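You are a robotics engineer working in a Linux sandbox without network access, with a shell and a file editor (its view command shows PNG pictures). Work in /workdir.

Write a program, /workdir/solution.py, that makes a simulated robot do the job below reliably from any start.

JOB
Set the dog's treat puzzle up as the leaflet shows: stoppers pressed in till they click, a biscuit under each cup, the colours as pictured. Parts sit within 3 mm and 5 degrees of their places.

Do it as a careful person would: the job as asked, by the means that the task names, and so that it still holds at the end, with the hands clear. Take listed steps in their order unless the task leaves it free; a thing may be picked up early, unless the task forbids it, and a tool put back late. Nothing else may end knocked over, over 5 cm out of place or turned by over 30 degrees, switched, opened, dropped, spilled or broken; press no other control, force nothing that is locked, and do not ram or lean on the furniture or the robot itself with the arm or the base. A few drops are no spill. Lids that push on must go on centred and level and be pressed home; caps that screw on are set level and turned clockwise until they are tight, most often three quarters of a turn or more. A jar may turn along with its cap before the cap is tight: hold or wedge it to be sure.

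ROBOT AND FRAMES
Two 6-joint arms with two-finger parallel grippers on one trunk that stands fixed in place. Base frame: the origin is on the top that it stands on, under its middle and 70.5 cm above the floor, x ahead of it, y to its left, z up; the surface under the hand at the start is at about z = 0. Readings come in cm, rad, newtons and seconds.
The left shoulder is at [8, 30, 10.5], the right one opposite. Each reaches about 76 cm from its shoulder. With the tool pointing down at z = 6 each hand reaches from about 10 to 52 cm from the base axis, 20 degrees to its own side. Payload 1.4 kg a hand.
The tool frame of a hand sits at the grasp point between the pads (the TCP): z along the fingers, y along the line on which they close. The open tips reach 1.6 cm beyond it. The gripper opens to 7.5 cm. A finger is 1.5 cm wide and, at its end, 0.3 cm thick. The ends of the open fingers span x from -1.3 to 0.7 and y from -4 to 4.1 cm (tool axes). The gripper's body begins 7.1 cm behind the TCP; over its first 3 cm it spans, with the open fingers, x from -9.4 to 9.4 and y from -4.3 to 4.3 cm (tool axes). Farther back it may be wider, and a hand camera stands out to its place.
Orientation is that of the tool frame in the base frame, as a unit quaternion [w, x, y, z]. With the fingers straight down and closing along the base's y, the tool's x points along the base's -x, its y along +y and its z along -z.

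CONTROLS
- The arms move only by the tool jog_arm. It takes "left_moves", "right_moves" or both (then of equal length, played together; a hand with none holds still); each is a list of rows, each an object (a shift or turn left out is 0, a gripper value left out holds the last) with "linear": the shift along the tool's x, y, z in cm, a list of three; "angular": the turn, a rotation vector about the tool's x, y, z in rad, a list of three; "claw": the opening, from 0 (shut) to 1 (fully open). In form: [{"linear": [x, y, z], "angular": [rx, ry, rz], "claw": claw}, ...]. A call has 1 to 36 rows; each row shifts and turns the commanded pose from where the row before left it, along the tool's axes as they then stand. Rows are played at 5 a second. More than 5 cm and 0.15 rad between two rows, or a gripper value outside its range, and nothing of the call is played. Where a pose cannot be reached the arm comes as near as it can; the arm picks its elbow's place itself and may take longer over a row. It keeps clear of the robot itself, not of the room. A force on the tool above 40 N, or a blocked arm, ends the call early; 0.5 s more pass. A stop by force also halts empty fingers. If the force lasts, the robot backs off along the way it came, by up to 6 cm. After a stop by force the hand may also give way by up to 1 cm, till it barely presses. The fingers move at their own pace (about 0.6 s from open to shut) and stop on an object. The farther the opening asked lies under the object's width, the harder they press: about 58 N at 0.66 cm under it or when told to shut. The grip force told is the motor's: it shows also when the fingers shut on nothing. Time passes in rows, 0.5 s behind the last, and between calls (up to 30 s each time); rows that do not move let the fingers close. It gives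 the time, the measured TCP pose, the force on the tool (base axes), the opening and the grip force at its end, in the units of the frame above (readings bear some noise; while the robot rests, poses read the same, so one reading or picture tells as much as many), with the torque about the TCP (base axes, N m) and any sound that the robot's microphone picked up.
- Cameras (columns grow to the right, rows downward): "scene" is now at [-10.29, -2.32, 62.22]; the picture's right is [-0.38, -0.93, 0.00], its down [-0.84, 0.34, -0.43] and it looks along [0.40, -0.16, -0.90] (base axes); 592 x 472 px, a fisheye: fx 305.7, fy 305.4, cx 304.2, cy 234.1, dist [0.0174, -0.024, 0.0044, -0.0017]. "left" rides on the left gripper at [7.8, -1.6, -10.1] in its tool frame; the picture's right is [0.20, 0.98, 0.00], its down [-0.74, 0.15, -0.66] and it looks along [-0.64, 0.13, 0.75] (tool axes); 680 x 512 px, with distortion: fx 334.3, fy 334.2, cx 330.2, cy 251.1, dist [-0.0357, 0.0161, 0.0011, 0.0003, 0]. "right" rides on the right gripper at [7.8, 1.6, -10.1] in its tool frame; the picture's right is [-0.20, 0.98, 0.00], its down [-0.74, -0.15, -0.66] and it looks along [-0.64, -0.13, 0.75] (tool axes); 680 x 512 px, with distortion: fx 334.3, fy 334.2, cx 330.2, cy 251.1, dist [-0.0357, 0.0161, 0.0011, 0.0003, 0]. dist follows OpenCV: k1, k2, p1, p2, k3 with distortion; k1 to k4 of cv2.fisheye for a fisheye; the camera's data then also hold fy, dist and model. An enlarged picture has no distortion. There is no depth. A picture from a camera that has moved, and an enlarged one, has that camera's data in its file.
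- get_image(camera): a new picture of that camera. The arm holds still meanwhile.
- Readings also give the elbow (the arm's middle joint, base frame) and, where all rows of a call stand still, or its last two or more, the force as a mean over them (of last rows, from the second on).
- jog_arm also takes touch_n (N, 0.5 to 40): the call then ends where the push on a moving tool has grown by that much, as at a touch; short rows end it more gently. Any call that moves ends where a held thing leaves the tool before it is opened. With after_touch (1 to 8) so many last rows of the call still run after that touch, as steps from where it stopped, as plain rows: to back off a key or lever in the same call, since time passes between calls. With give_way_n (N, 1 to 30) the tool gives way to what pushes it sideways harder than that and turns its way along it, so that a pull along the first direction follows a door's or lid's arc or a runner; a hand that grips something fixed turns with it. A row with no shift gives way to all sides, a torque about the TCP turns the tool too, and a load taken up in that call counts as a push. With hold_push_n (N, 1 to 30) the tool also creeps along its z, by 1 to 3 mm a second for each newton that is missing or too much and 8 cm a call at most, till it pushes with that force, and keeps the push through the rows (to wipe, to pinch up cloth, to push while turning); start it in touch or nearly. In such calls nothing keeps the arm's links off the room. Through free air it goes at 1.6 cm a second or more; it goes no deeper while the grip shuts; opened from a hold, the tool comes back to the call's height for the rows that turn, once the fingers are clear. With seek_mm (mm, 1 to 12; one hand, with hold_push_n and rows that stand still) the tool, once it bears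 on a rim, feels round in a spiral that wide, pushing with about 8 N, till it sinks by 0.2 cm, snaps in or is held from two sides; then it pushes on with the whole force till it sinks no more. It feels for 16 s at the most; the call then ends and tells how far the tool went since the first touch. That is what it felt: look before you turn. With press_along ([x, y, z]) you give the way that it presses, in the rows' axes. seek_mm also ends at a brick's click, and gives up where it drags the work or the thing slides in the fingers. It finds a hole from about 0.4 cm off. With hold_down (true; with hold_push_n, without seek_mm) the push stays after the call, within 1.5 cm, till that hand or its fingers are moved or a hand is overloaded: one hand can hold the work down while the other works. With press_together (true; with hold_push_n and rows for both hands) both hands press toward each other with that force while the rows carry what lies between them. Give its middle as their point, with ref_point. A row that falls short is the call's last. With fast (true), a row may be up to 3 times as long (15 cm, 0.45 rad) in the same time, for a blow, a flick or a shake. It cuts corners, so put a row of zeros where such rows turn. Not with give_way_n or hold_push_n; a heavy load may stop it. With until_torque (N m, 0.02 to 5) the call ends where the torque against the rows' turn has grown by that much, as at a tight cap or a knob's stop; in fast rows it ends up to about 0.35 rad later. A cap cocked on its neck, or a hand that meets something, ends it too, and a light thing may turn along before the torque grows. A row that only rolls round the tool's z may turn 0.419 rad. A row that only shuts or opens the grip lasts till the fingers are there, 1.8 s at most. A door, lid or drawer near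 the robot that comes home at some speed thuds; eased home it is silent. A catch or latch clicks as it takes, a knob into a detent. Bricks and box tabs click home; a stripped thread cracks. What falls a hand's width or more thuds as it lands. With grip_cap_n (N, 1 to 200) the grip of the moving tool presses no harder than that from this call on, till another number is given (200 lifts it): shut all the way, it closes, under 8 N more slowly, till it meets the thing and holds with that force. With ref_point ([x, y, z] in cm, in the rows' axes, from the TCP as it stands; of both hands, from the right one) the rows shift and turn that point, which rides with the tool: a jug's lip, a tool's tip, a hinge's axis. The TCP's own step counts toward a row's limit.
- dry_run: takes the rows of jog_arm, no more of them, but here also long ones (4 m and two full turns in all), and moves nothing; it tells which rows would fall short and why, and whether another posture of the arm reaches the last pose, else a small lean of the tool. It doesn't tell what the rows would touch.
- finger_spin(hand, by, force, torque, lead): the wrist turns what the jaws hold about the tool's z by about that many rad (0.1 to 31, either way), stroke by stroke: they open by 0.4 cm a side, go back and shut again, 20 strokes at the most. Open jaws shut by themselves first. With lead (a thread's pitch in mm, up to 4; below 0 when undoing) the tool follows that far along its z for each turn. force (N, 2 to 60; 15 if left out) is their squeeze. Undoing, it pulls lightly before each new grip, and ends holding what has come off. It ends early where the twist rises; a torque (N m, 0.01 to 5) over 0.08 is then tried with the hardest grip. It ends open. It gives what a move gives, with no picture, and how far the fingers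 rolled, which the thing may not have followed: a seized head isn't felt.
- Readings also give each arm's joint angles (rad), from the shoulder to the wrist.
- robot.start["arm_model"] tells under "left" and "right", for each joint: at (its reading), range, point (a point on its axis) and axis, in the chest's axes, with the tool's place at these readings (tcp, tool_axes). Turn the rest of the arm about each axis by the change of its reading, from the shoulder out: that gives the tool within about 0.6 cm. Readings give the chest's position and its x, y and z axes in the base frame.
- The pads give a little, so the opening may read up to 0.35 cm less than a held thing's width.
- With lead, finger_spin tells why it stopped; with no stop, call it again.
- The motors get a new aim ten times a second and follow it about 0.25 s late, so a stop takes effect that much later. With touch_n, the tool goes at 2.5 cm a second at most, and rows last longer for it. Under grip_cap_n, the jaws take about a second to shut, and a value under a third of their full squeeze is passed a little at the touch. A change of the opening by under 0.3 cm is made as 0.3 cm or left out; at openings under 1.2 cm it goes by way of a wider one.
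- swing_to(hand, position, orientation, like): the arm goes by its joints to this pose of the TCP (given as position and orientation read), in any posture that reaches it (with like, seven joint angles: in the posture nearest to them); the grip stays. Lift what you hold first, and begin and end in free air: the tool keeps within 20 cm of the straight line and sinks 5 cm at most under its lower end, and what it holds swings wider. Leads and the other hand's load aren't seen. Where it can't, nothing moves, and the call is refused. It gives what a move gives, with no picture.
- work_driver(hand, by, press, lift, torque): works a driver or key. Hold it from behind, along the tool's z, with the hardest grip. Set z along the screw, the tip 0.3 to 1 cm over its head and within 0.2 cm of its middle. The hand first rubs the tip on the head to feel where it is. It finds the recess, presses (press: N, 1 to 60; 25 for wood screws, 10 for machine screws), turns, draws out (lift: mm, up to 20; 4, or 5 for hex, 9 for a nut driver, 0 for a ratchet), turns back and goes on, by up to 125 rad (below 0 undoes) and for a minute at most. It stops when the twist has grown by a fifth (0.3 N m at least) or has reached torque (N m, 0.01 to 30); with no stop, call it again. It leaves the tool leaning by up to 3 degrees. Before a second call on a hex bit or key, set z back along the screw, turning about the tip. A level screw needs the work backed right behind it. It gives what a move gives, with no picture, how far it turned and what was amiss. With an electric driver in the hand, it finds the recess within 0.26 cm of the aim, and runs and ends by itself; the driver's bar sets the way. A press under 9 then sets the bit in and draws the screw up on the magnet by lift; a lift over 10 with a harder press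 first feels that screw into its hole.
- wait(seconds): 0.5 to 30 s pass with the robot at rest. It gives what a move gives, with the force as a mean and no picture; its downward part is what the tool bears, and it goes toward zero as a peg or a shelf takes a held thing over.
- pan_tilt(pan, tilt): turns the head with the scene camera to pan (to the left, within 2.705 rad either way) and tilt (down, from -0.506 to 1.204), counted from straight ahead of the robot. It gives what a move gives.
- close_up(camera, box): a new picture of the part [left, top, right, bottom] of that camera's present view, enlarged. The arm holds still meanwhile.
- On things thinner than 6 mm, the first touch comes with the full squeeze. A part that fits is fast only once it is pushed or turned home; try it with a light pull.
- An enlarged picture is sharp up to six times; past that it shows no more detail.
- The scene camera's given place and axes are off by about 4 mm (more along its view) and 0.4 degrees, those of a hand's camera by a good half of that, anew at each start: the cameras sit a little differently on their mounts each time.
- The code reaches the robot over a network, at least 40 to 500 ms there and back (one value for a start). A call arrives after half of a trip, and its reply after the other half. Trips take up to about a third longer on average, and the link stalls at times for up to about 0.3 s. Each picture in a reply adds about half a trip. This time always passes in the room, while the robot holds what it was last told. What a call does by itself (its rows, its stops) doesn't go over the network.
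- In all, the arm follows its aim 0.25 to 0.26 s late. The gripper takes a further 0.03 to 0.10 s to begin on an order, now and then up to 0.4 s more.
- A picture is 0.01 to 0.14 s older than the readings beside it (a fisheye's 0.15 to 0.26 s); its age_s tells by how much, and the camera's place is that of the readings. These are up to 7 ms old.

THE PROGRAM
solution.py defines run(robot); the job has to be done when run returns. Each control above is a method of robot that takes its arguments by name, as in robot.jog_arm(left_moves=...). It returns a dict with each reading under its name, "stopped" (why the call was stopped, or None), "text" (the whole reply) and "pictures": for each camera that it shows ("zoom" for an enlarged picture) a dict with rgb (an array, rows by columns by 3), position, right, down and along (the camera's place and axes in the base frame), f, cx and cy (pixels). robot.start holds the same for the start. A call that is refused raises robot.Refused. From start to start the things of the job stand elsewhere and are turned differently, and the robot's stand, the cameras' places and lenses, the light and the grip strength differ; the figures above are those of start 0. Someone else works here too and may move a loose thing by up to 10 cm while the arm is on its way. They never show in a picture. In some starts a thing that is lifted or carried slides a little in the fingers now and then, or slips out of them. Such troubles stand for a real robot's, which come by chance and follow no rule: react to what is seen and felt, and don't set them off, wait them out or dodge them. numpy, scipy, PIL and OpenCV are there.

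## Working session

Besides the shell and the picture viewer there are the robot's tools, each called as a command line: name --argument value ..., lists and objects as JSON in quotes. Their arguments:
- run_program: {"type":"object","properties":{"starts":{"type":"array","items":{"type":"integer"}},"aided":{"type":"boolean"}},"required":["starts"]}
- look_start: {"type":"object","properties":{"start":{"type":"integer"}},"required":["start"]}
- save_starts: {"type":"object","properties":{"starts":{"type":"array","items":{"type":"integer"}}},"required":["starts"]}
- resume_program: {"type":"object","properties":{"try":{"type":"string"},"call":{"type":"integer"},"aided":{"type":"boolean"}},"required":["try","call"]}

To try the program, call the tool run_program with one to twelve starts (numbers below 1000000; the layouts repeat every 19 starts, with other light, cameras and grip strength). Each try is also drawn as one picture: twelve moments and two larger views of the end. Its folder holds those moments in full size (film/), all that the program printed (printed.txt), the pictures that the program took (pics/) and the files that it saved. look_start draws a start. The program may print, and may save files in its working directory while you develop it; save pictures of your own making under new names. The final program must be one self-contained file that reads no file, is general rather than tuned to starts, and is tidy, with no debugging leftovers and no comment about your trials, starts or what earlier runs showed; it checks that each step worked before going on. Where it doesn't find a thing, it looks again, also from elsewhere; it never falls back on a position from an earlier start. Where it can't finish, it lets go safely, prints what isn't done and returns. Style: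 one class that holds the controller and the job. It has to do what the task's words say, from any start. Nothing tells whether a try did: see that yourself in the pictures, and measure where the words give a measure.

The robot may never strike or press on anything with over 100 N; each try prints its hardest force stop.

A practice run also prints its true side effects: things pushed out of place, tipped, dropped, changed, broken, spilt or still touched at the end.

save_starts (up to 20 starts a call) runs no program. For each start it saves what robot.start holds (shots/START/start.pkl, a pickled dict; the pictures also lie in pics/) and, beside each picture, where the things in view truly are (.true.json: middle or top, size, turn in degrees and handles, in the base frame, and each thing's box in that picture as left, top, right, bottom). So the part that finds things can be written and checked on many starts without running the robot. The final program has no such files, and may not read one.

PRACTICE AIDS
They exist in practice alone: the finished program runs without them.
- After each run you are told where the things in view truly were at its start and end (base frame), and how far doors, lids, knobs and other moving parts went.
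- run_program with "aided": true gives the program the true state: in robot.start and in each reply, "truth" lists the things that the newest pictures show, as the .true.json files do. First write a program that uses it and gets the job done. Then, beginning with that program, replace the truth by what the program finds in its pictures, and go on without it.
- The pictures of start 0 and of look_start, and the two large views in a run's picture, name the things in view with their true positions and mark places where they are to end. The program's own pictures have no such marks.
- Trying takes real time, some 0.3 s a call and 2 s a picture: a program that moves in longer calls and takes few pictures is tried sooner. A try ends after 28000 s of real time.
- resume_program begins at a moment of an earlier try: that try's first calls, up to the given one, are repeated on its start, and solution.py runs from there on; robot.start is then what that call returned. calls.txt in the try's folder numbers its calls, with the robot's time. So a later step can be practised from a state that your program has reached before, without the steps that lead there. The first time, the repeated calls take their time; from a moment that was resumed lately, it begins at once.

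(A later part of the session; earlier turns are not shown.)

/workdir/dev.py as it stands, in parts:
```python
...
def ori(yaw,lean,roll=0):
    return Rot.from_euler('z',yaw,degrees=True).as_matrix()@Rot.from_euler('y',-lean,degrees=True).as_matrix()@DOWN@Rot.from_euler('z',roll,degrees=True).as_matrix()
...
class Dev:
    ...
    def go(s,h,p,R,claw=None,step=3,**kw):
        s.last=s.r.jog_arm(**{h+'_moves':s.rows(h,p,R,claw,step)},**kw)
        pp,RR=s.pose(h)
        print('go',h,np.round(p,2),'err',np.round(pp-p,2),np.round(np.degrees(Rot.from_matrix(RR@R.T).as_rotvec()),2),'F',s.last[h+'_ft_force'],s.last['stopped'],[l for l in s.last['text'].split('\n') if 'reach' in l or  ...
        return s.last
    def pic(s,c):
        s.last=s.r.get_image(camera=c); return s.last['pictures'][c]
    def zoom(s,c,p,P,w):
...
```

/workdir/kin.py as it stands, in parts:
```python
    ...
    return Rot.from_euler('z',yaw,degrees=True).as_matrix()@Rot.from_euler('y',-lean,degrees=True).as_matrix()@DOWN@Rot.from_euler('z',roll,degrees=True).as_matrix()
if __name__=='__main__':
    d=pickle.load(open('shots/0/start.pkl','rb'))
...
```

run_program --starts '[0]' --aided true

```text
start 0: the program crashed; ended at 6 s after 8 calls; force stops 0; side effects: none; picture: runs/006_start0/film.png
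truly, at the start (base frame, cm): puzzle board middle [29.7, -8.5, 1.2], turned -82.0 degrees; puzzle upright middle [36.0, -34.5, 7.6], turned -91.0 degrees; puzzle upright middle [35.9, -42.0, 7.6], turned -91.0 degrees; puzzle upright middle [35.8, -49.5, 7.6], turned -91.0 degrees; treat bottle middle [26.0, -35.7, 4.7], turned -91.0 degrees; treat bottle middle [25.9, -48.1, 4.7], turned -91.0 degrees; dog biscuit middle [23.2, 35.0, 1.3], turned -84.0 degrees; hiding cup middle [35.5, 27.2, 3.3], turned -84.0 degrees; dog biscuit middle [23.8, 28.8, 1.3], turned -84.0 degrees; hiding cup middle [36.3, 18.9, 3.3], turned -84.0 degrees; dog biscuit middle [24.4, 22.7, 1.3], turned -84.0 degrees; hiding cup middle [34.7, 35.5, 3.3], turned -84.0 degrees; bottle stopper middle [23.5, 14.9, 1.4], turned -84.0 degrees; bottle stopper middle [30.9, 13.2, 1.4], turned -84.0 degrees; treat tray middle [29.8, 24.1, 0.6], turned -84.0 degrees; treat puzzle leaflet middle [53.7, 18.8, 13.3], turned -90.0 degrees
truly, at the end (base frame, cm): puzzle board middle [29.7, -8.5, 1.2], turned -82.0 degrees; puzzle upright middle [36.0, -34.5, 7.6], turned -91.0 degrees; puzzle upright middle [35.9, -42.0, 7.6], turned -91.0 degrees; puzzle upright middle [35.8, -49.5, 7.6], turned -91.0 degrees; treat bottle middle [26.0, -35.7, 4.7], turned -91.0 degrees; treat bottle middle [25.9, -48.1, 4.7], turned -91.0 degrees; dog biscuit middle [23.2, 35.0, 1.3], turned -84.0 degrees; hiding cup middle [35.5, 27.2, 3.3], turned -84.0 degrees; dog biscuit middle [23.8, 28.8, 1.3], turned -84.0 degrees; hiding cup middle [36.3, 18.9, 3.3], turned -84.0 degrees; dog biscuit middle [24.4, 22.7, 1.3], turned -84.0 degrees; hiding cup middle [34.7, 35.5, 3.3], turned -84.0 degrees; bottle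 stopper middle [23.5, 14.9, 1.4], turned -84.0 degrees; bottle stopper middle [30.9, 13.2, 1.4], turned -84.0 degrees; upright tray middle [30.7, -42.0, 1.0], turned -91.0 degrees; treat tray middle [29.8, 24.1, 0.6], turned -84.0 degrees
go left [36 30 24] err [-0.03 -0.23  0.1 ] [-0.11  0.29 -0.02] F [-0.4, 0.3, 0.6] None []
go right [ 39.7 -29.7  22. ] err [-0.02 -0.11 -0.34] [-0.07  1.   -0.25] F [-0.8, -1.0, -1.1] None []
go right [ 30 -42  20] err [0.51 0.08 0.29] [-0.24 -1.1   0.09] F [1.8, -0.4, 1.3] None []
Traceback (most recent call last):
  File "solution.py", line 51, in run
    d.go('right',[25,-36,15],ori(0,10)); shot('right','tray',[([26,-35.7,7],130),([36,-34.5,13],70)])
    ~~~~^^^^^^^^^^^^^^^^^^^^^^^^^^^^^^^
  File "solution.py", line 30, in go
    s.last=s.r.jog_arm(**{h+'_moves':s.rows(h,p,R,claw,step)},**kw)
                                     ~~~~~~^^^^^^^^^^^^^^^^^
  File "solution.py", line 19, in rows
    p0,R0=s.pose(h); p=np.array(p,float)
          ~~~~~~^^^
  File "solution.py", line 17, in pose
    def pose(s,h): return np.array(s.last[h+'_position']),R_of(s.last[h+'_orientation'])
                                   ~~~~~~^^^^^^^^^^^^^^^
KeyError: 'right_position'
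```

```bash
cd /workdir; sed -i "s/s.last=s.r.get_image(camera=c); return s.last\['pictures'\]\[c\]/r=s.r.get_image(camera=c); s.last={**s.last,**r}; return r['pictures'][c]/" dev.py solution.py; grep -n get_image solution.py
```

```text
35:        r=s.r.get_image(camera=c); s.last={**s.last,**r}; return r['pictures'][c]
```

run_program --starts '[0]' --aided true

```text
start 0: the program ran to its end; ended at 51 s after 60 calls; force stops 0; side effects: none; picture: runs/007_start0/film.png
truly, at the start (base frame, cm): puzzle board middle [29.7, -8.5, 1.2], turned -82.0 degrees; puzzle upright middle [36.0, -34.5, 7.6], turned -91.0 degrees; puzzle upright middle [35.9, -42.0, 7.6], turned -91.0 degrees; puzzle upright middle [35.8, -49.5, 7.6], turned -91.0 degrees; treat bottle middle [26.0, -35.7, 4.7], turned -91.0 degrees; treat bottle middle [25.9, -48.1, 4.7], turned -91.0 degrees; dog biscuit middle [23.2, 35.0, 1.3], turned -84.0 degrees; hiding cup middle [35.5, 27.2, 3.3], turned -84.0 degrees; dog biscuit middle [23.8, 28.8, 1.3], turned -84.0 degrees; hiding cup middle [36.3, 18.9, 3.3], turned -84.0 degrees; dog biscuit middle [24.4, 22.7, 1.3], turned -84.0 degrees; hiding cup middle [34.7, 35.5, 3.3], turned -84.0 degrees; bottle stopper middle [23.5, 14.9, 1.4], turned -84.0 degrees; bottle stopper middle [30.9, 13.2, 1.4], turned -84.0 degrees; treat tray middle [29.8, 24.1, 0.6], turned -84.0 degrees; treat puzzle leaflet middle [53.7, 18.8, 13.3], turned -90.0 degrees
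truly, at the end (base frame, cm): puzzle board middle [29.7, -8.5, 1.2], turned -82.0 degrees; puzzle upright middle [36.0, -34.5, 7.6], turned -91.0 degrees; puzzle upright middle [35.9, -42.0, 7.6], turned -91.0 degrees; puzzle upright middle [35.8, -49.5, 7.6], turned -91.0 degrees; treat bottle middle [26.0, -35.7, 4.7], turned -91.0 degrees; treat bottle middle [25.9, -48.1, 4.7], turned -91.0 degrees; hiding cup middle [35.5, 27.2, 3.3], turned -84.0 degrees; hiding cup middle [36.3, 18.9, 3.3], turned -84.0 degrees; dog biscuit middle [24.4, 22.7, 1.3], turned -84.0 degrees; bottle stopper middle [23.5, 14.9, 1.4], turned -84.0 degrees; bottle stopper middle [30.9, 13.2, 1.4], turned -84.0 degrees; upright tray middle [30.7, -42.0, 1.0], turned -91.0 degrees; treat tray middle [29.8, 24.1, 0.6], turned -84.0 degrees; treat puzzle leaflet middle [53.7, 18.8, 13.3], turned -90.0 degrees
go left [36 30 24] err [-0.03 -0.23  0.1 ] [-0.11  0.29 -0.02] F [-0.4, 0.3, 0.6] None []
go right [ 39.7 -29.7  22. ] err [-0.02 -0.11 -0.34] [-0.07  1.   -0.25] F [-0.8, -1.0, -1.1] None []
go right [ 30 -42  20] err [0.51 0.08 0.29] [-0.24 -1.1   0.09] F [1.8, -0.4, 1.3] None []
go right [ 25 -36  15] err [-0.28  0.18  0.06] [ 0.33 -0.1   0.14] F [0.5, -1.7, 1.5] None []
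go right [ 26 -26  20] err [ 0.07 -0.13 -0.38] [-0.04  0.55  0.23] F [-0.4, -0.6, -0.3] None []
go right [ 26 -19  14] err [-0.28 -0.19  0.21] [-0.28 -0.19  0.06] F [0.4, -1.7, -1.0] None []
go right [30 -9 15] err [0.13 0.06 0.18] [ 0.11 -0.69 -0.46] F [-0.8, -0.6, -1.3] None []
go right [30 -9 20] err [ 0.27  0.02 -0.53] [-0.26  1.11  0.2 ] F [1.7, 0.6, 0.8] None []
go right [30 -9 14] err [-0.01  0.08  0.49] [ 0.45 -1.06 -0.45] F [-1.4, -1.8, -0.5] None []
go right [26 -9 14] err [-0.06  0.02 -0.24] [-0.19  0.39  0.93] F [0.9, 1.9, 0.8] None []
go right [ 27 -15  20] err [-0.07 -0.08  0.08] [-0.51  0.16 -0.44] F [-0.8, 0.9, 0.9] None []
go right [34 -9 20] err [-0.15 -0.16  0.27] [ 0.79 -0.17  0.14] F [-2.2, -1.0, -2.3] None []
go right [34 -2 12] err [-0.1   0.13  0.1 ] [-0.15  0.19  0.21] F [-1.0, -0.7, 0.0] None []
go right [ 34 -16  12] err [ 0.21  0.22 -0.45] [-0.5  -0.04 -0.44] F [1.0, 1.1, 0.2] None []
go right [34 -9 12] err [ 0.12 -0.21  0.22] [ 0.34 -0.08  0.05] F [0.9, -0.4, 1.3] None []
go right [25 -9  8] err [-0.05 -0.1   0.19] [-0.2  -0.47  0.38] F [1.0, -1.1, -0.5] None []
go right [30 -9 15] err [-0.2  -0.27 -0.07] [0.34 0.23 0.23] F [-0.6, -1.9, -0.7] None []
go right [ 28 -24  22] err [-0.02  0.48 -0.04] [-0.15  0.19 -0.49] F [0.0, 0.4, 0.3] None []
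go left [30 24 15] err [0.13 0.41 0.3 ] [ 0.34 -1.03 -0.11] F [0.1, 0.4, 0.5] None []
go left [22 14  9] err [-0.15  0.02 -0.2 ] [-0.22  1.1  -0.05] F [0.2, -1.2, 1.0] None []
go left [27  0 15] err [0.09 0.17 0.05] [-0.11 -0.9   0.55] F [-0.5, 1.6, -1.0] None []
go left [28 -6 20] err [ 0.19 -0.22 -0.44] [ 0.56  0.78 -0.04] F [0.9, -1.4, 1.4] None []
go left [24 -9 12] err [0.88 0.32 2.07] [-3.05 -2.54 -2.58] F [-1.3, 3.0, -2.2] None ['left hand out of reach, approached as far as the arm can: row 4 (row 4: the arm would meet the other arm; short by 2.0 cm and 0.07 rad)']
go left [24 -2  8] err [ 0.88 -6.68  6.09] [ -7.88 -11.4  -22.17] F [0.6, -0.1, 0.6] None ['left hand out of reach, approached as far as the arm can: row 1 (row 1: the arm would meet the other arm; short by 2.0 cm and 0.105 rad)']
```

```bash
cd /workdir; cat > view.py <<'EOF'
import numpy as np, cv2, sys, glob
from PIL import Image
def montage(ims,cols,out,size=None,labels=None):
    if size: ims=[cv2.resize(i,(size,int(round(i.shape[0]*size/i.shape[1]))),interpolation=cv2.INTER_AREA) for i in ims]
    H=max(i.shape[0] for i in ims);W=max(i.shape[1] for i in ims)
    rows=(len(ims)+cols-1)//cols
    M=np.zeros((H*rows,W*cols,3),np.uint8)
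    for k,i in enumerate(ims):
        y,x=H*(k//cols),W*(k%cols)
        M[y:y+i.shape[0],x:x+i.shape[1]]=i
        if labels: cv2.putText(M,str(labels[k]),(x+3,y+14),0,0.5,(0,255,255),1,cv2.LINE_AA)
    Image.fromarray(M).save(out)
if __name__=='__main__':
    cols,size=int(sys.argv[1]),int(sys.argv[2]); fs=sys.argv[3:]
    montage([np.array(Image.open(f).convert('RGB')) for f in fs],cols,'/workdir/tmp/a.png',size,[f.split('/')[-1][:-4] for f in fs])
EOF
ls runs/007_start0/pics/*.png | xargs -n1 basename | tr '\n' ' '; python3 view.py 4 440 $(ls runs/007_start0/pics/*.png | sed -n 4,14p)
```

```text
000_left.png 000_right.png 000_scene.png 005_right.png 006_zoom.png 007_zoom.png 008_zoom.png 009_zoom.png 011_right.png 012_zoom.png 013_zoom.png 017_right.png 018_zoom.png 019_zoom.png 022_right.png 024_right.png 026_right.png 029_right.png 031_right.png 033_right.png 036_right.png 038_right.png 040_right.png 043_right.png 045_right.png 046_right.png 047_zoom.png 048_zoom.png 052_left.png 053_zoom.png 054_zoom.png 055_zoom.png 057_left.png 058_zoom.png 059_zoom.png 062_left.png 064_left.png 066_left.png 068_left.png 
```

View /workdir/tmp/a.png

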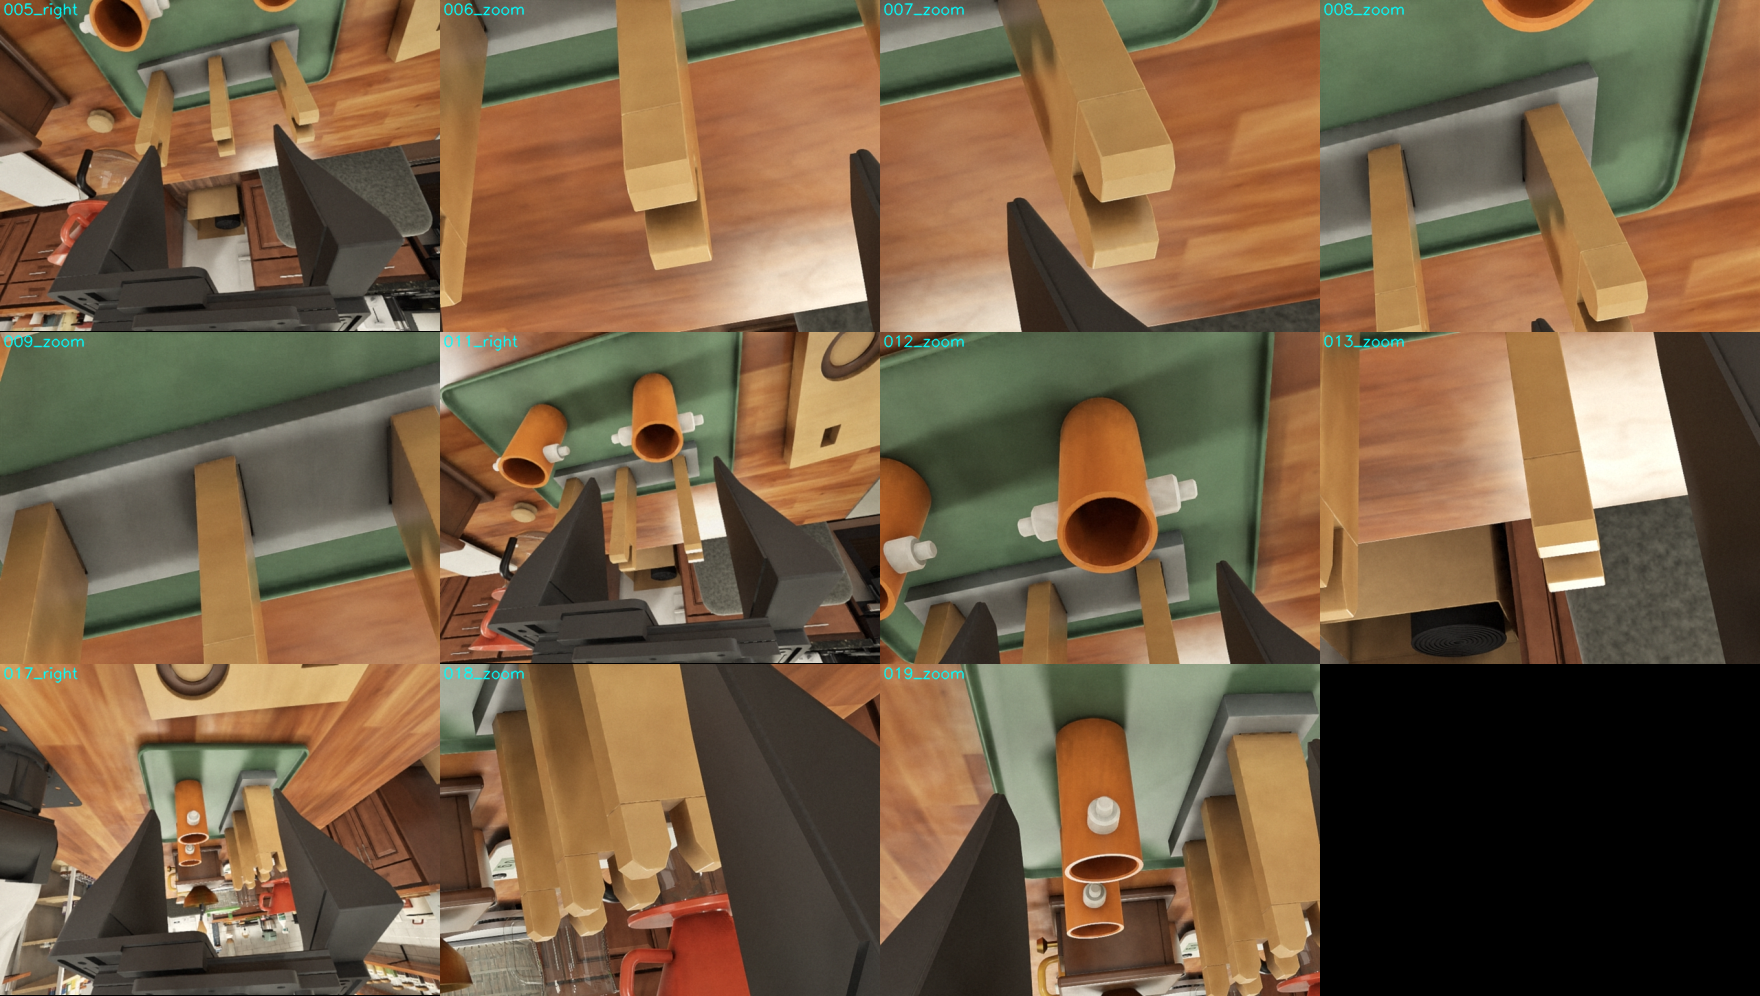

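```bash
cd /workdir; python3 view.py 5 350 $(ls runs/007_start0/pics/*.png | sed -n '15,24p;27,36p')
```

```text
(no output)
```

View /workdir/tmp/a.png

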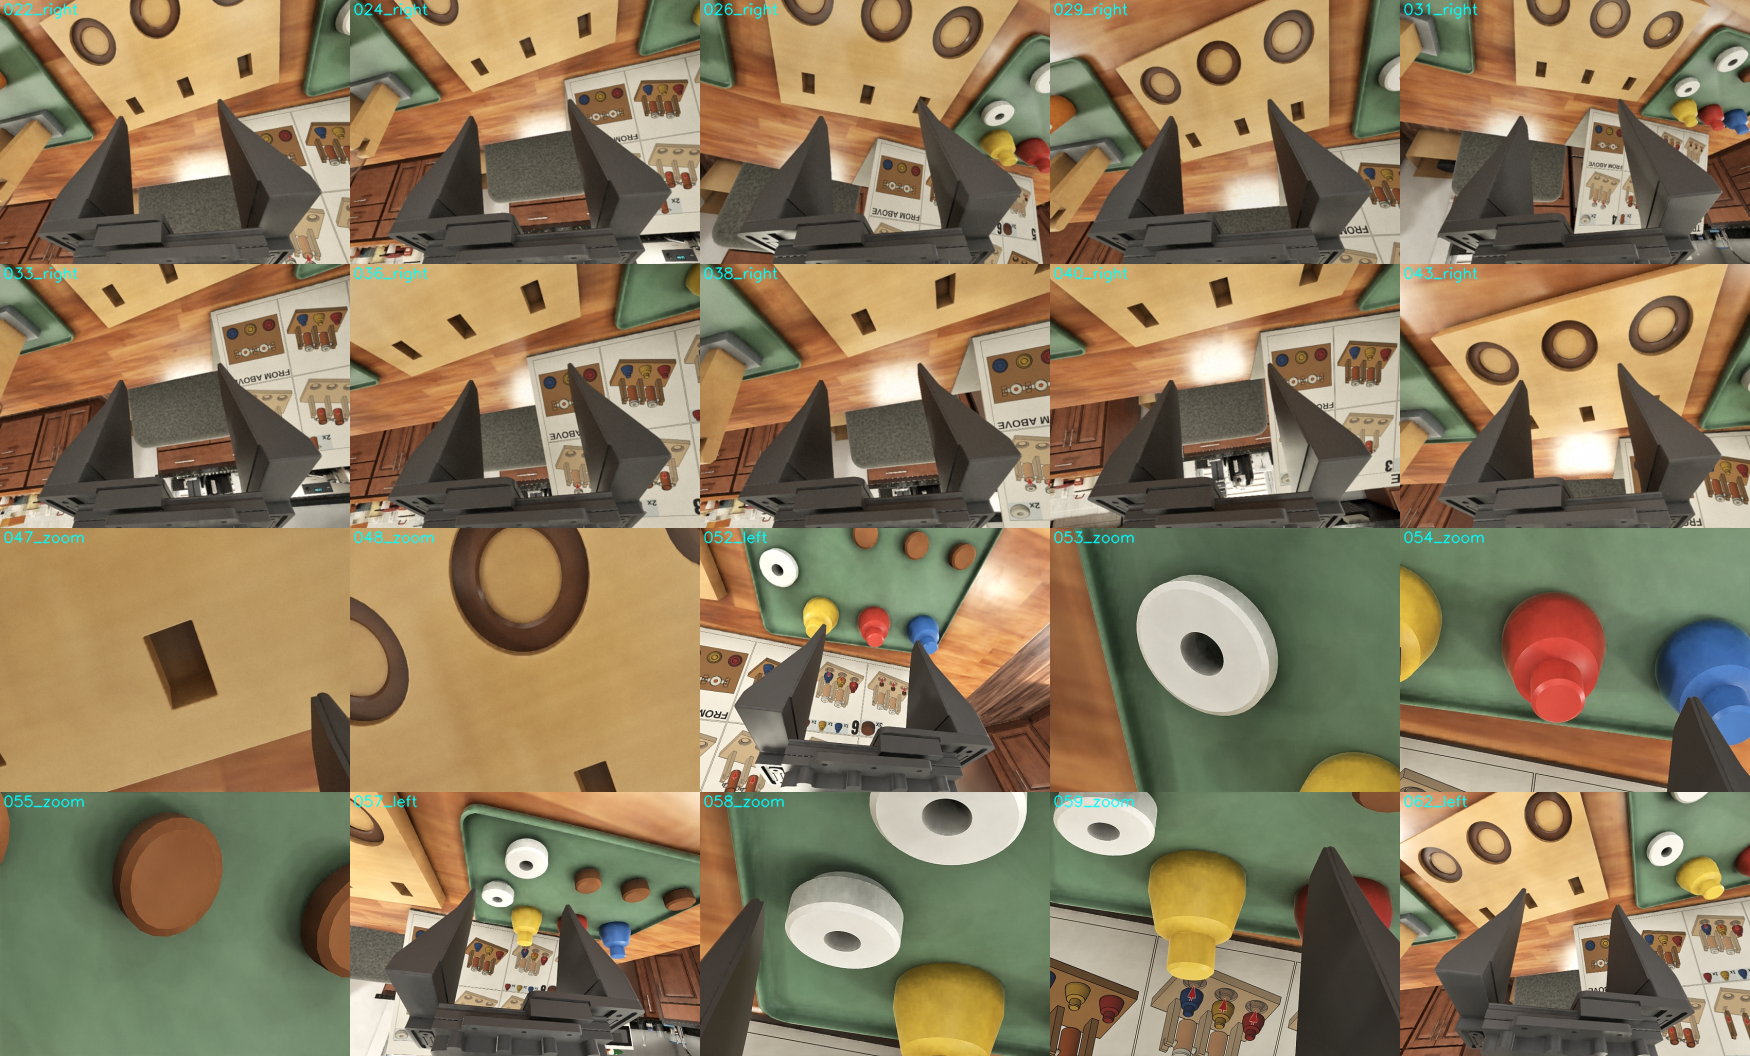

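```bash
cd /workdir; cat > util.py <<'EOF'
import numpy as np, cv2, json, pickle, glob
from PIL import Image
from view import montage
def load(path):
    if not path.endswith('.png'): path+='.png'
    p=json.load(open(path[:-4]+'.json'))
    p={k:(np.array(v,float) if isinstance(v,list) else v) for k,v in p.items()}
    p['rgb']=np.array(Image.open(path).convert('RGB'))
    return p
def grid(img,step=50,scale=1,x0=0,y0=0):
    im=cv2.resize(img,None,fx=scale,fy=scale,interpolation=cv2.INTER_CUBIC).copy()
    for x in range((-x0)%step,img.shape[1],step):
        X=int((x+.5)*scale); cv2.line(im,(X,0),(X,8),(0,255,255),1); cv2.putText(im,str(x+x0),(X+2,20),0,.4,(0,255,255))
    for y in range((-y0)%step,img.shape[0],step):
        Y=int((y+.5)*scale); cv2.line(im,(0,Y),(8,Y),(0,255,255),1); cv2.putText(im,str(y+y0),(10,Y+4),0,.4,(0,255,255))
    return im
EOF
python3 - <<'EOF'
from util import *
p=load('runs/004_start0/pics/016_zoom')
im=p['rgb']
c=np.float32([[74,264],[433,102],[583,306],[195,515]])
# refine by line fits
g=im.astype(np.float32)
def refine(c):
    L=[]
    for i in range(4):
        a,b=c[i],c[(i+1)%4]; t=(b-a)/np.linalg.norm(b-a); n=np.array([-t[1],t[0]])
        pts=[]
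        for s in np.linspace(.05,.95,60):
            q=a+(b-a)*s; o=np.arange(-4,4.01,.25); xy=(q+o[:,None]*n).astype(np.float32)
            v=cv2.remap(cv2.GaussianBlur(g,(0,0),.8),xy[None,:,0],xy[None,:,1],cv2.INTER_LINEAR)[0]
            d=np.linalg.norm(v[4:]-v[:-4],axis=1); pts.append(q+n*o[2:-2][d.argmax()])
        l=cv2.fitLine(np.float32(pts),cv2.DIST_HUBER,0,.01,.01).ravel(); L.append(np.cross([l[2],l[3],1],[l[2]+l[0],l[3]+l[1],1]))
    C=[np.cross(L[i-1],L[i]) for i in range(4)]; return np.float32([x[:2]/x[2] for x in C])
c=refine(refine(c)); print(c)
S=50
H=cv2.getPerspectiveTransform(c,np.float32([[0,0],[25,0],[25,18.4],[0,18.4]])*S+25)
w=cv2.warpPerspective(im,H,(25*S+50,int(18.4*S)+50),flags=cv2.INTER_CUBIC)
Image.fromarray(grid(w,50)).save('tmp/a.png')
gr=cv2.GaussianBlur(w.astype(np.float32).mean(2),(0,0),1)
m=(gr<135).astype(np.uint8); m[:40]=0;m[-40:]=0;m[:,:40]=0;m[:,-40:]=0
n,l,st,ce=cv2.connectedComponentsWithStats(m)
for s in st[1:]:
    if s[4]>500: print('u',(s[0]-.5-25)/S-12.5,(s[0]+s[2]-.5-25)/S-12.5,'v',9.2-(s[1]-.5-25)/S,9.2-(s[1]+s[3]-.5-25)/S,s[2]/S,s[3]/S)
K=np.array([[p['f'],0,p['cx']],[0,p['f'],p['cy']],[0,0,1]])
ok,rv,tv=cv2.solvePnP(np.float32([[9.2,12.5,2.4],[9.2,-12.5,2.4],[-9.2,-12.5,2.4],[-9.2,12.5,2.4]]),c,K,None)
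Rc=np.stack([p['right'],p['down'],p['along']],1)
print(Rc@tv.ravel()+p['position'], np.degrees(cv2.Rodrigues(Rc@cv2.Rodrigues(rv)[0])[0].ravel()))
EOF
```

```text
[[ 72.205925 262.2474  ]
 [432.04932  100.691925]
 [584.93494  304.7794  ]
 [188.06761  516.80725 ]]
u -9.15 -7.45 v 6.549999999999999 3.4299999999999997 1.7 3.12
u -0.8499999999999996 0.8699999999999992 v 6.549999999999999 3.4299999999999997 1.72 3.12
u 7.449999999999999 9.170000000000002 v 6.549999999999999 3.4299999999999997 1.72 3.12
u 5.59 11.030000000000001 v -2.2700000000000014 -7.73 5.44 5.46
u -11.03 -5.57 v -2.290000000000001 -7.73 5.46 5.44
u -2.710000000000001 2.7300000000000004 v -2.290000000000001 -7.73 5.44 5.44
[30.0159695  -9.26782505 -0.40413945] [-0.17494818 -0.01128475  7.80867579]
```

View /workdir/tmp/a.png

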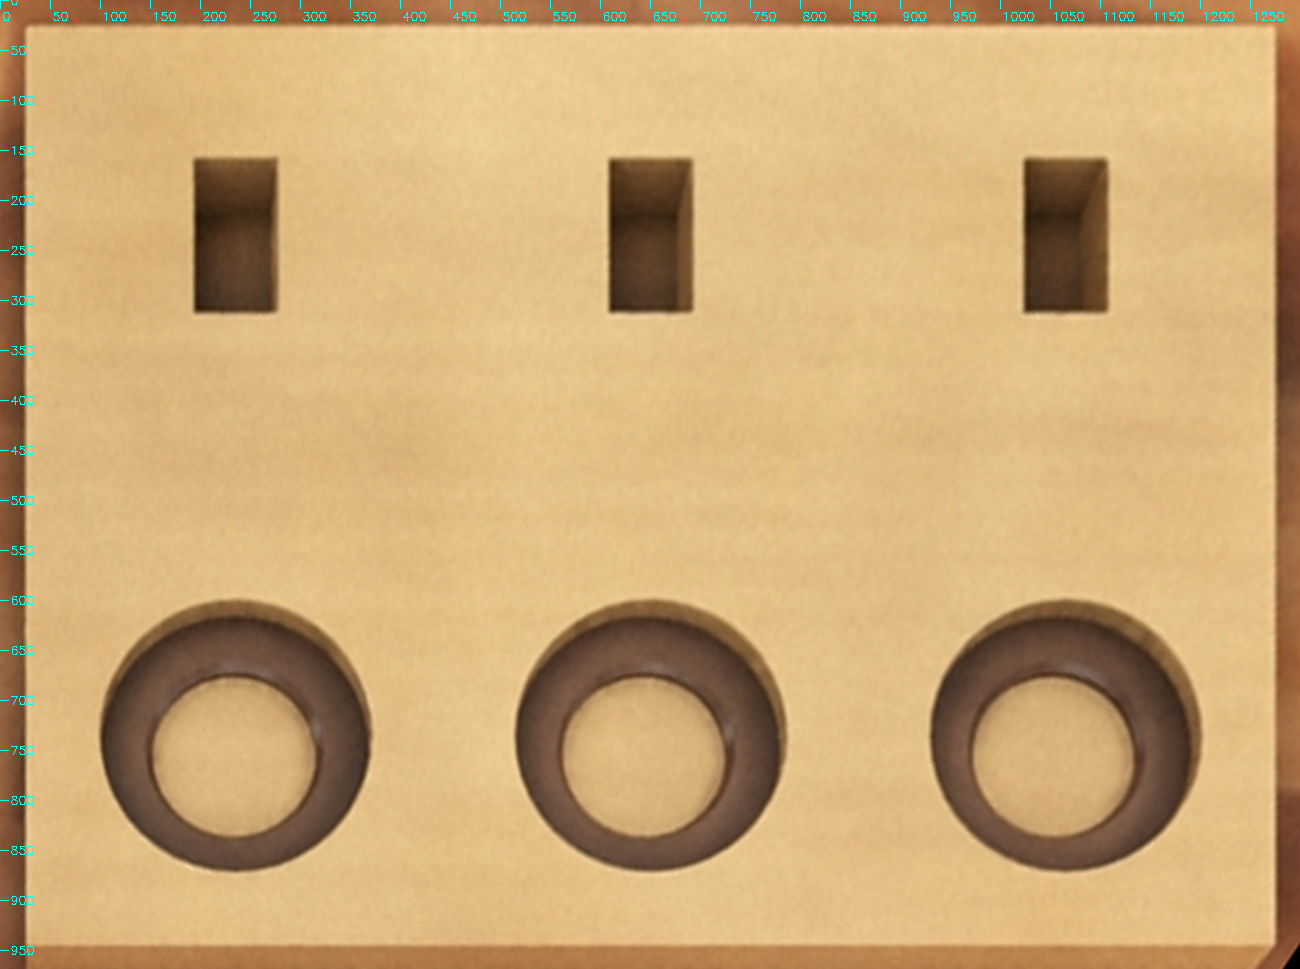

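```bash
cd /workdir; cat > vis.py <<'EOF'
import numpy as np, cv2
from scipy.spatial.transform import Rotation as Rot

def frame(R=None,p=None):
    T=np.eye(4)
    if R is not None: T[:3,:3]=R
    if p is not None: T[:3,3]=p
    return T
def inv(T): return frame(T[:3,:3].T,-T[:3,:3].T@T[:3,3])
def apply(T,P): return np.asarray(P,float)@T[:3,:3].T+T[:3,3]
def rot(v): return cv2.Rodrigues(np.asarray(v,float))[0]
def rotvec(R): return Rot.from_matrix(R[:3,:3]).as_rotvec()
def rz(deg): return rot([0,0,np.radians(deg)])
def unit(v): 
    v=np.asarray(v,float); return v/np.maximum(np.linalg.norm(v,axis=-1,keepdims=True),1e-9)

class View:
    def __init__(s,pic):
        s.rgb=pic['rgb']; s.h,s.w=s.rgb.shape[:2]
        s.img=cv2.GaussianBlur(s.rgb.astype(np.float32),(0,0),0.8)
        R=np.stack([pic['right'],pic['down'],pic['along']],1).astype(float)
        u,_,vt=np.linalg.svd(R)
        s.read=frame(u@vt,pic['position']); s.T=s.read.copy()
        s.f=np.array([pic['f'],pic.get('fy',pic['f'])]); s.c=np.array([pic['cx'],pic['cy']])
        s.fish=pic.get('model')=='fisheye'; s.dist=np.array(pic.get('dist',np.zeros(5)),float)
    def lens(s,C):
        z=np.maximum(C[...,2],1e-3); x=C[...,0]/z; y=C[...,1]/z; k=s.dist
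        r2=x*x+y*y
        if s.fish:
            r=np.sqrt(r2)+1e-9; t=np.arctan(r); t2=t*t
            g=t*(1+t2*(k[0]+t2*(k[1]+t2*(k[2]+t2*k[3]))))/r
            x,y=x*g,y*g
        else:
            q=np.minimum(r2,2.5); g=1+q*(k[0]+q*(k[1]+q*k[4]))
            x,y=x*g+2*k[2]*x*y+k[3]*(r2+2*x*x),y*g+k[2]*(r2+2*y*y)+2*k[3]*x*y
        return np.stack([x,y],-1)*s.f+s.c
    def px(s,P): return s.lens(apply(inv(s.T),P))
    def ray(s,uv):
        uv=np.asarray(uv,float).reshape(-1,1,2); K=np.array([[s.f[0],0,s.c[0]],[0,s.f[1],s.c[1]],[0,0,1]])
        xy=(cv2.fisheye.undistortPoints(uv,K,s.dist) if s.fish else cv2.undistortPoints(uv,K,s.dist)).reshape(-1,2)
        return unit(np.c_[xy,np.ones(len(xy))])@s.T[:3,:3].T
    def on_plane(s,uv,z):
        d=s.ray(uv); o=s.T[:3,3]; return o+d*((z-o[2])/d[:,2:3])
    def sample(s,uv):
        uv=uv.astype(np.float32)
        return cv2.remap(s.img,uv[...,0],uv[...,1],cv2.INTER_LINEAR,borderMode=cv2.BORDER_REPLICATE)
    def inside(s,uv,m=2): return (uv[...,0]>m)&(uv[...,0]<s.w-1-m)&(uv[...,1]>m)&(uv[...,1]<s.h-1-m)

def seg(a,b,step=0.25):
    a,b=np.array(a,float),np.array(b,float); n=max(2,int(np.linalg.norm(b-a)/step))
    t=(np.arange(n)+.5)/n
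    return np.hstack([a+(b-a)*t[:,None],np.tile(unit(b-a),(n,1))])
def circ(c,r,n=48):
    a=np.arange(n)*2*np.pi/n
    return np.stack([c[0]+r*np.cos(a),c[1]+r*np.sin(a),np.full(n,c[2]),-np.sin(a),np.cos(a),0*a],1)
def loop(pts,step=0.25): return np.vstack([seg(pts[i-1],pts[i],step) for i in range(len(pts))])
def rect(cx,cy,hx,hy,z,step=0.25): return loop([(cx-hx,cy-hy,z),(cx+hx,cy-hy,z),(cx+hx,cy+hy,z),(cx-hx,cy+hy,z)],step)
def board_edges():
    E=[rect(0,0,9.2,12.5,2.4,0.4)]
    for y in (-8.3,0,8.3):
        E+= [rect(5,y,1.55,.85,2.4,0.15),circ((-5,y,2.4),2.72)]
    return np.vstack(E)
def measure(v,C,D,reach,k=3):
    uv=v.lens(C); t=unit(v.lens(C+0.01*D)-uv); n=np.stack([t[:,1],-t[:,0]],1)
    o=np.arange(-reach-1,reach+1.01,0.5)
    prof=v.sample(uv[:,None]+o[None,:,None]*n[:,None])
    g=np.linalg.norm(prof[:,2:]-prof[:,:-2],axis=2); o=o[1:-1]
    pk=(g[:,1:-1]>g[:,:-2])&(g[:,1:-1]>=g[:,2:])
    sc=np.where(pk,g[:,1:-1],0); idx=np.argsort(-sc,1)[:,:k]; r=np.arange(len(C))[:,None]
    a,b,c=g[r,idx],g[r,idx+1],g[r,idx+2]
    off=o[idx+1]+0.25*(a-c)/np.minimum(a-2*b+c,-1e-6)
    st=sc[r,idx]*(v.inside(uv,3)&(C[:,2]>1))[:,None]
    return uv,n,off,st
def fit6(v,E,T,reaches=(25,15,8,4,3,3)):
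    M=inv(v.T)@T
    for reach in reaches:
        C=apply(M,E[:,:3]); D=E[:,3:]@M[:3,:3].T
        uv0,n,off,st=measure(v,C,D,reach)
        for sig in (reach/1.5,reach/2,reach/3,reach/4,reach/5):
            C=apply(M,E[:,:3]); uv=v.lens(C); d=((uv-uv0)*n).sum(1)
            res=off-d[:,None]; w=np.clip(st-4,0,15)/15/(1+(res/sig)**2)**2
            j=w.argmax(1); r=np.arange(len(j)); res=res[r,j]; w=w[r,j]
            G=np.stack([((v.lens(C+1e-3*e)-uv)*n).sum(1)/1e-3 for e in np.eye(3)],1)
            c0=M[:3,3]
            J=np.hstack([G,np.cross(C-c0,G)])
            H=(J*w[:,None]).T@J; x=np.linalg.solve(H+1e-3*np.eye(6),(J*w[:,None]).T@res)
            M=frame(rot(x[3:])@M[:3,:3],c0+x[:3])
    return v.T@M,np.sqrt((w*res**2).sum()/w.sum()),w.sum(),w
def draw(v,E,T,w=None,img=None,col=(0,255,0)):
    im=v.rgb.copy() if img is None else img
    for i,u in enumerate(v.px(apply(T,E[:,:3]))):
        if abs(u).max()<3000: cv2.circle(im,(int(round(u[0]*16)),int(round(u[1]*16))),14,col if w is None or w[i]>0.2 else (255,0,255),-1,cv2.LINE_AA,4)
    return im
EOF
python3 - <<'EOF'
from util import *; from vis import *
np.set_printoptions(precision=2,suppress=True,linewidth=200)
start,LOG=pickle.load(open('runs/007_start0/log.pkl','rb'))
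B=frame(rz(7.9),[29.7,-8.5,0]); E=board_edges(); ims=[]
for tag,h,r in LOG:
    if tag!='board': continue
    v=View(r['pictures'][h]); best=None
    for a in (-4,0,4):
      for b in (-4,0,4):
        v.T=v.read@frame(rot(np.radians([a,b,0])))
        T,rms,n,w=fit6(v,E,B); 
        if best is None or n>best[2]: best=(T,rms,n,w,v.T.copy())
    T,rms,n,w,v.T=best
    ims.append(draw(v,E,T,w))
    true=B@inv(T)@v.T
    Rt=Rot.from_quat(np.roll(r[h+'_orientation'],-1)).as_matrix(); tool=frame(Rt,r[h+'_position'])
    tt=true@inv(v.read)@tool
    print(h,np.array(r[h+'_joint angles']),'rms %.2f n %d'%(rms,n),'cam',true[:3,3]-v.read[:3,3],'tcp',tt[:3,3]-tool[:3,3],'rot',np.degrees(rotvec(true@inv(v.read))))
montage(ims,5,'tmp/a.png',340)
EOF
```

```text
right [0.64 0.32 0.   1.35 1.47 1.58 0.65] rms 0.18 n 339 cam [-0.19  0.5  -0.67] tcp [-0.02  0.04 -0.44] rot [-0.58 -1.48 -2.62]
right [0.71 0.19 0.   1.32 1.45 1.73 0.69] rms 0.17 n 274 cam [-0.18  0.5  -0.66] tcp [-0.08  0.08 -0.43] rot [ 0.2  -1.3  -2.51]
right [0.71 0.34 0.   1.34 1.44 1.58 0.11] rms 0.17 n 333 cam [-0.56  0.4  -0.63] tcp [-0.19 -0.   -0.47] rot [-0.37 -1.38 -2.54]
right [0.69 0.26 0.   1.5  1.46 1.52 0.67] rms 0.19 n 400 cam [-0.37  0.55 -0.79] tcp [-0.13  0.15 -0.57] rot [-0.76 -1.63 -2.08]
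right [ 0.62 -0.08  0.    1.58  1.38  1.58  0.02] rms 0.18 n 358 cam [-0.57  0.45 -0.57] tcp [-0.28  0.1  -0.41] rot [ 0.21 -0.9  -2.33]
right [0.67 0.21 0.   1.28 1.37 1.77 0.64] rms 0.15 n 160 cam [-0.08  0.51 -0.54] tcp [-0.02  0.11 -0.34] rot [ 0.55 -1.16 -2.45]
right [0.82 0.38 0.   1.38 1.15 1.82 0.79] rms 0.18 n 233 cam [-0.08  0.51 -0.68] tcp [ 0.    0.11 -0.44] rot [ 0.52 -1.33 -2.46]
right [0.5  0.03 0.   1.83 0.98 1.75 0.47] rms 0.16 n 190 cam [-0.12  0.55 -0.56] tcp [-0.06  0.17 -0.35] rot [ 0.4  -1.18 -2.27]
right [0.7  0.02 0.   1.85 0.81 1.84 0.5 ] rms 0.16 n 215 cam [-0.07  0.55 -0.52] tcp [ 0.    0.12 -0.32] rot [ 0.94 -0.94 -2.43]
right [0.75 0.18 0.   1.8  1.16 1.58 0.6 ] rms 0.18 n 330 cam [-0.23  0.44 -0.75] tcp [ 0.01  0.01 -0.52] rot [-0.44 -1.59 -2.46]
right [0.63 0.31 0.   1.37 1.46 1.56 0.63] rms 0.19 n 338 cam [-0.34  0.58 -0.74] tcp [-0.15  0.17 -0.51] rot [-0.58 -1.5  -2.21]
left [0.93 0.46 0.   1.15 1.45 1.62 0.41] rms 0.17 n 366 cam [-0.39 -0.54  0.3 ] tcp [-0.17  0.54  0.22] rot [1.71 0.03 5.39]
left [1.03 0.43 0.   1.02 1.27 1.63 0.14] rms 0.14 n 341 cam [-0.84 -0.04  0.2 ] tcp [-0.33  0.86 -0.13] rot [0.91 1.42 5.27]
left [1.11 0.61 0.   0.95 1.35 1.65 0.36] rms 0.14 n 422 cam [-0.59 -0.25  0.21] tcp [-0.17  0.74  0.02] rot [1.36 0.43 5.32]
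left [1.11 0.61 0.   0.95 1.35 1.65 0.36] rms 0.16 n 412 cam [-0.63 -0.27  0.24] tcp [-0.21  0.72  0.06] rot [1.43 0.38 5.25]
```

View /workdir/tmp/a.png

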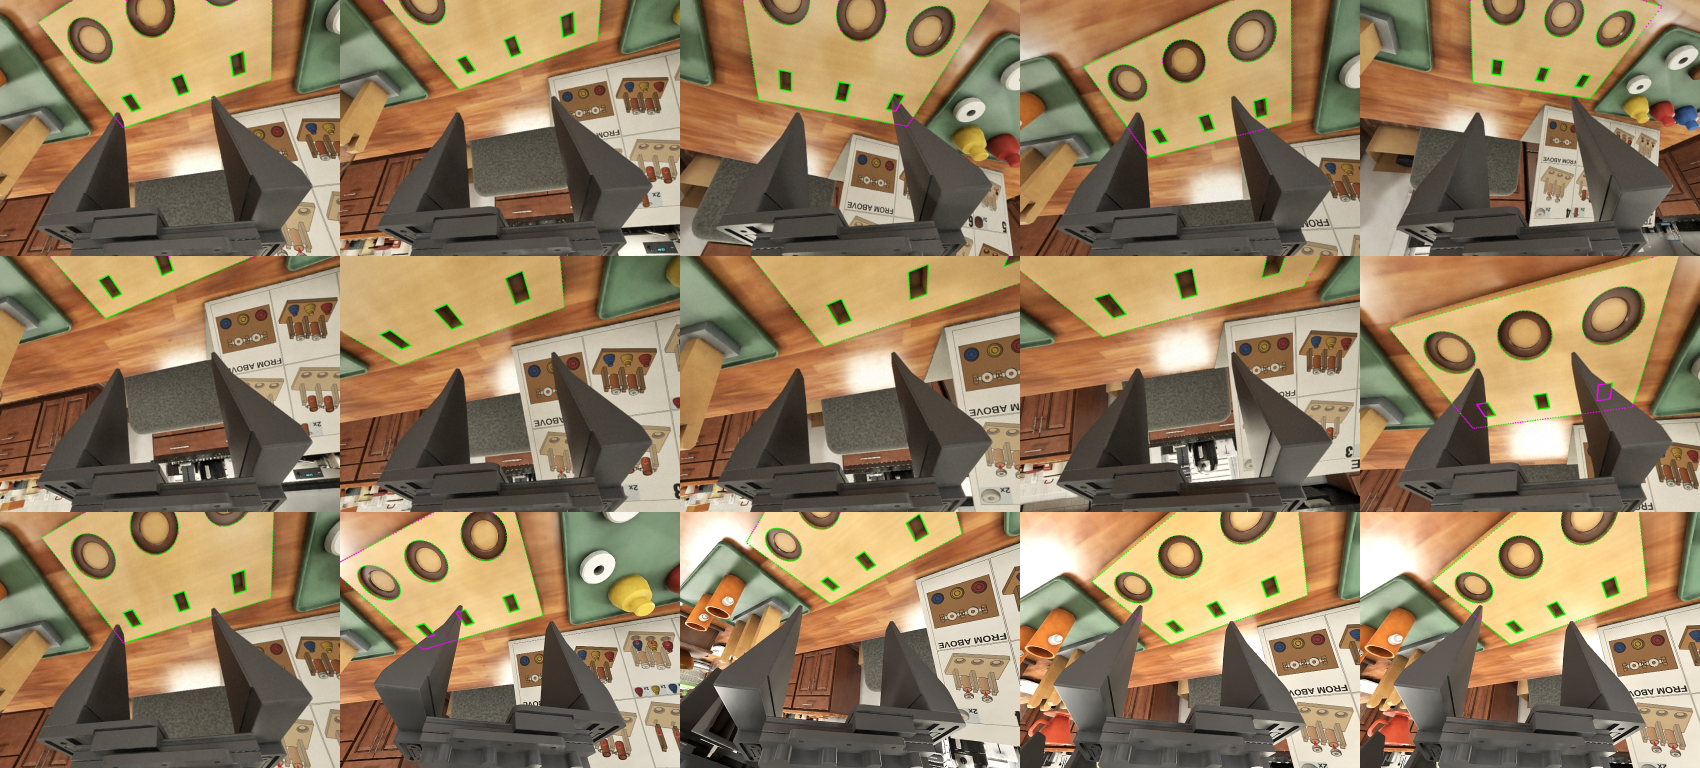

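```bash
cd /workdir; cat dev.py > solution.py; cat >> solution.py <<'EOF'
LOG=[]
def run(robot):
    d=Dev(robot)
    def rec(tag,pic=True):
        if pic: d.pic('right')
        LOG.append((tag,{k:v for k,v in d.last.items() if k!='truth'}))
    d.go('right',[39.7,-29.7,22],ori(0,20))
    d.go('right',[30,-9,18],ori(8,10))
    d.go('right',[30,-9,13],ori(8,10)); rec('arrive')
    d.last=robot.jog_arm(right_moves=[{}]); rec('zero')
    d.last=robot.wait(seconds=3); rec('wait')
    for ax in range(3):
        for s in [1]*6+[-1]*8:
            v=[0,0,0]; v[ax]=0.1*s
            d.last=robot.jog_arm(right_moves=[{'linear':v}]); rec(str(v))
    for ax in (2,):
        for s in [1]*4+[-1]*5:
            v=[0,0,0]; v[ax]=0.01*s
            d.last=robot.jog_arm(right_moves=[{'angular':v}]); rec('a'+str(v))
    print(d.last['text'])
    print(robot.dry_run(right_moves=[{'linear':[0,0,-20]}])['text'])
    pickle.dump((robot.start,LOG),open('log.pkl','wb'))
EOF
```

```text
(no output)
```

run_program --starts '[0]' --aided true

```text
start 0: the program ran to its end; ended at 68 s after 111 calls; force stops 0; side effects: none; picture: runs/008_start0/film.png
truly, at the start (base frame, cm): puzzle board middle [29.7, -8.5, 1.2], turned -82.0 degrees; puzzle upright middle [36.0, -34.5, 7.6], turned -91.0 degrees; puzzle upright middle [35.9, -42.0, 7.6], turned -91.0 degrees; puzzle upright middle [35.8, -49.5, 7.6], turned -91.0 degrees; treat bottle middle [26.0, -35.7, 4.7], turned -91.0 degrees; treat bottle middle [25.9, -48.1, 4.7], turned -91.0 degrees; dog biscuit middle [23.2, 35.0, 1.3], turned -84.0 degrees; hiding cup middle [35.5, 27.2, 3.3], turned -84.0 degrees; dog biscuit middle [23.8, 28.8, 1.3], turned -84.0 degrees; hiding cup middle [36.3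, 18.9, 3.3], turned -84.0 degrees; dog biscuit middle [24.4, 22.7, 1.3], turned -84.0 degrees; hiding cup middle [34.7, 35.5, 3.3], turned -84.0 degrees; bottle stopper middle [23.5, 14.9, 1.4], turned -84.0 degrees; bottle stopper middle [30.9, 13.2, 1.4], turned -84.0 degrees; treat tray middle [29.8, 24.1, 0.6], turned -84.0 degrees; treat puzzle leaflet middle [53.7, 18.8, 13.3], turned -90.0 degrees
truly, at the end (base frame, cm): puzzle board middle [29.7, -8.5, 1.2], turned -82.0 degrees; puzzle upright middle [36.0, -34.5, 7.6], turned -91.0 degrees; puzzle upright middle [35.9, -42.0, 7.6], turned -91.0 degrees; treat bottle middle [26.0, -35.7, 4.7], turned -91.0 degrees; dog biscuit middle [23.2, 35.0, 1.3], turned -84.0 degrees; hiding cup middle [35.5, 27.2, 3.3], turned -84.0 degrees; dog biscuit middle [23.8, 28.8, 1.3], turned -84.0 degrees; hiding cup middle [36.3, 18.9, 3.3], turned -84.0 degrees; dog biscuit middle [24.4, 22.7, 1.3], turned -84.0 degrees; hiding cup middle [34.7, 35.5, 3.3], turned -84.0 degrees; bottle stopper middle [23.5, 14.9, 1.4], turned -84.0 degrees; bottle stopper middle [30.9, 13.2, 1.4], turned -84.0 degrees; treat tray middle [29.8, 24.1, 0.6], turned -84.0 degrees; treat puzzle leaflet middle [53.7, 18.8, 13.3], turned -90.0 degrees; upright tray middle [30.7, -42.0, 1.0], turned -91.0 degrees
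go right [ 39.7 -29.7  22. ] err [ 0.06 -0.02 -0.08] [0.   0.55 0.  ] F [-1.1, -0.5, -0.1] None []
go right [30 -9 18] err [-0.1  -0.1  -0.04] [ 0.15 -0.46 -0.16] F [-1.1, -2.1, -0.8] None []
go right [30 -9 13] err [0.14 0.12 0.01] [-0.12 -0.01 -0.07] F [1.6, 0.9, 0.6] None []
taken
right hand would fall short: row 1 (row 1: joint 4 at its end (1 is at the shoulder); short by 12.7 cm and 0.0 rad; no clear posture reaches the last pose from here; it does with the tool turned by [0.419, -0.314, 0.07] rad about the base axes)
```

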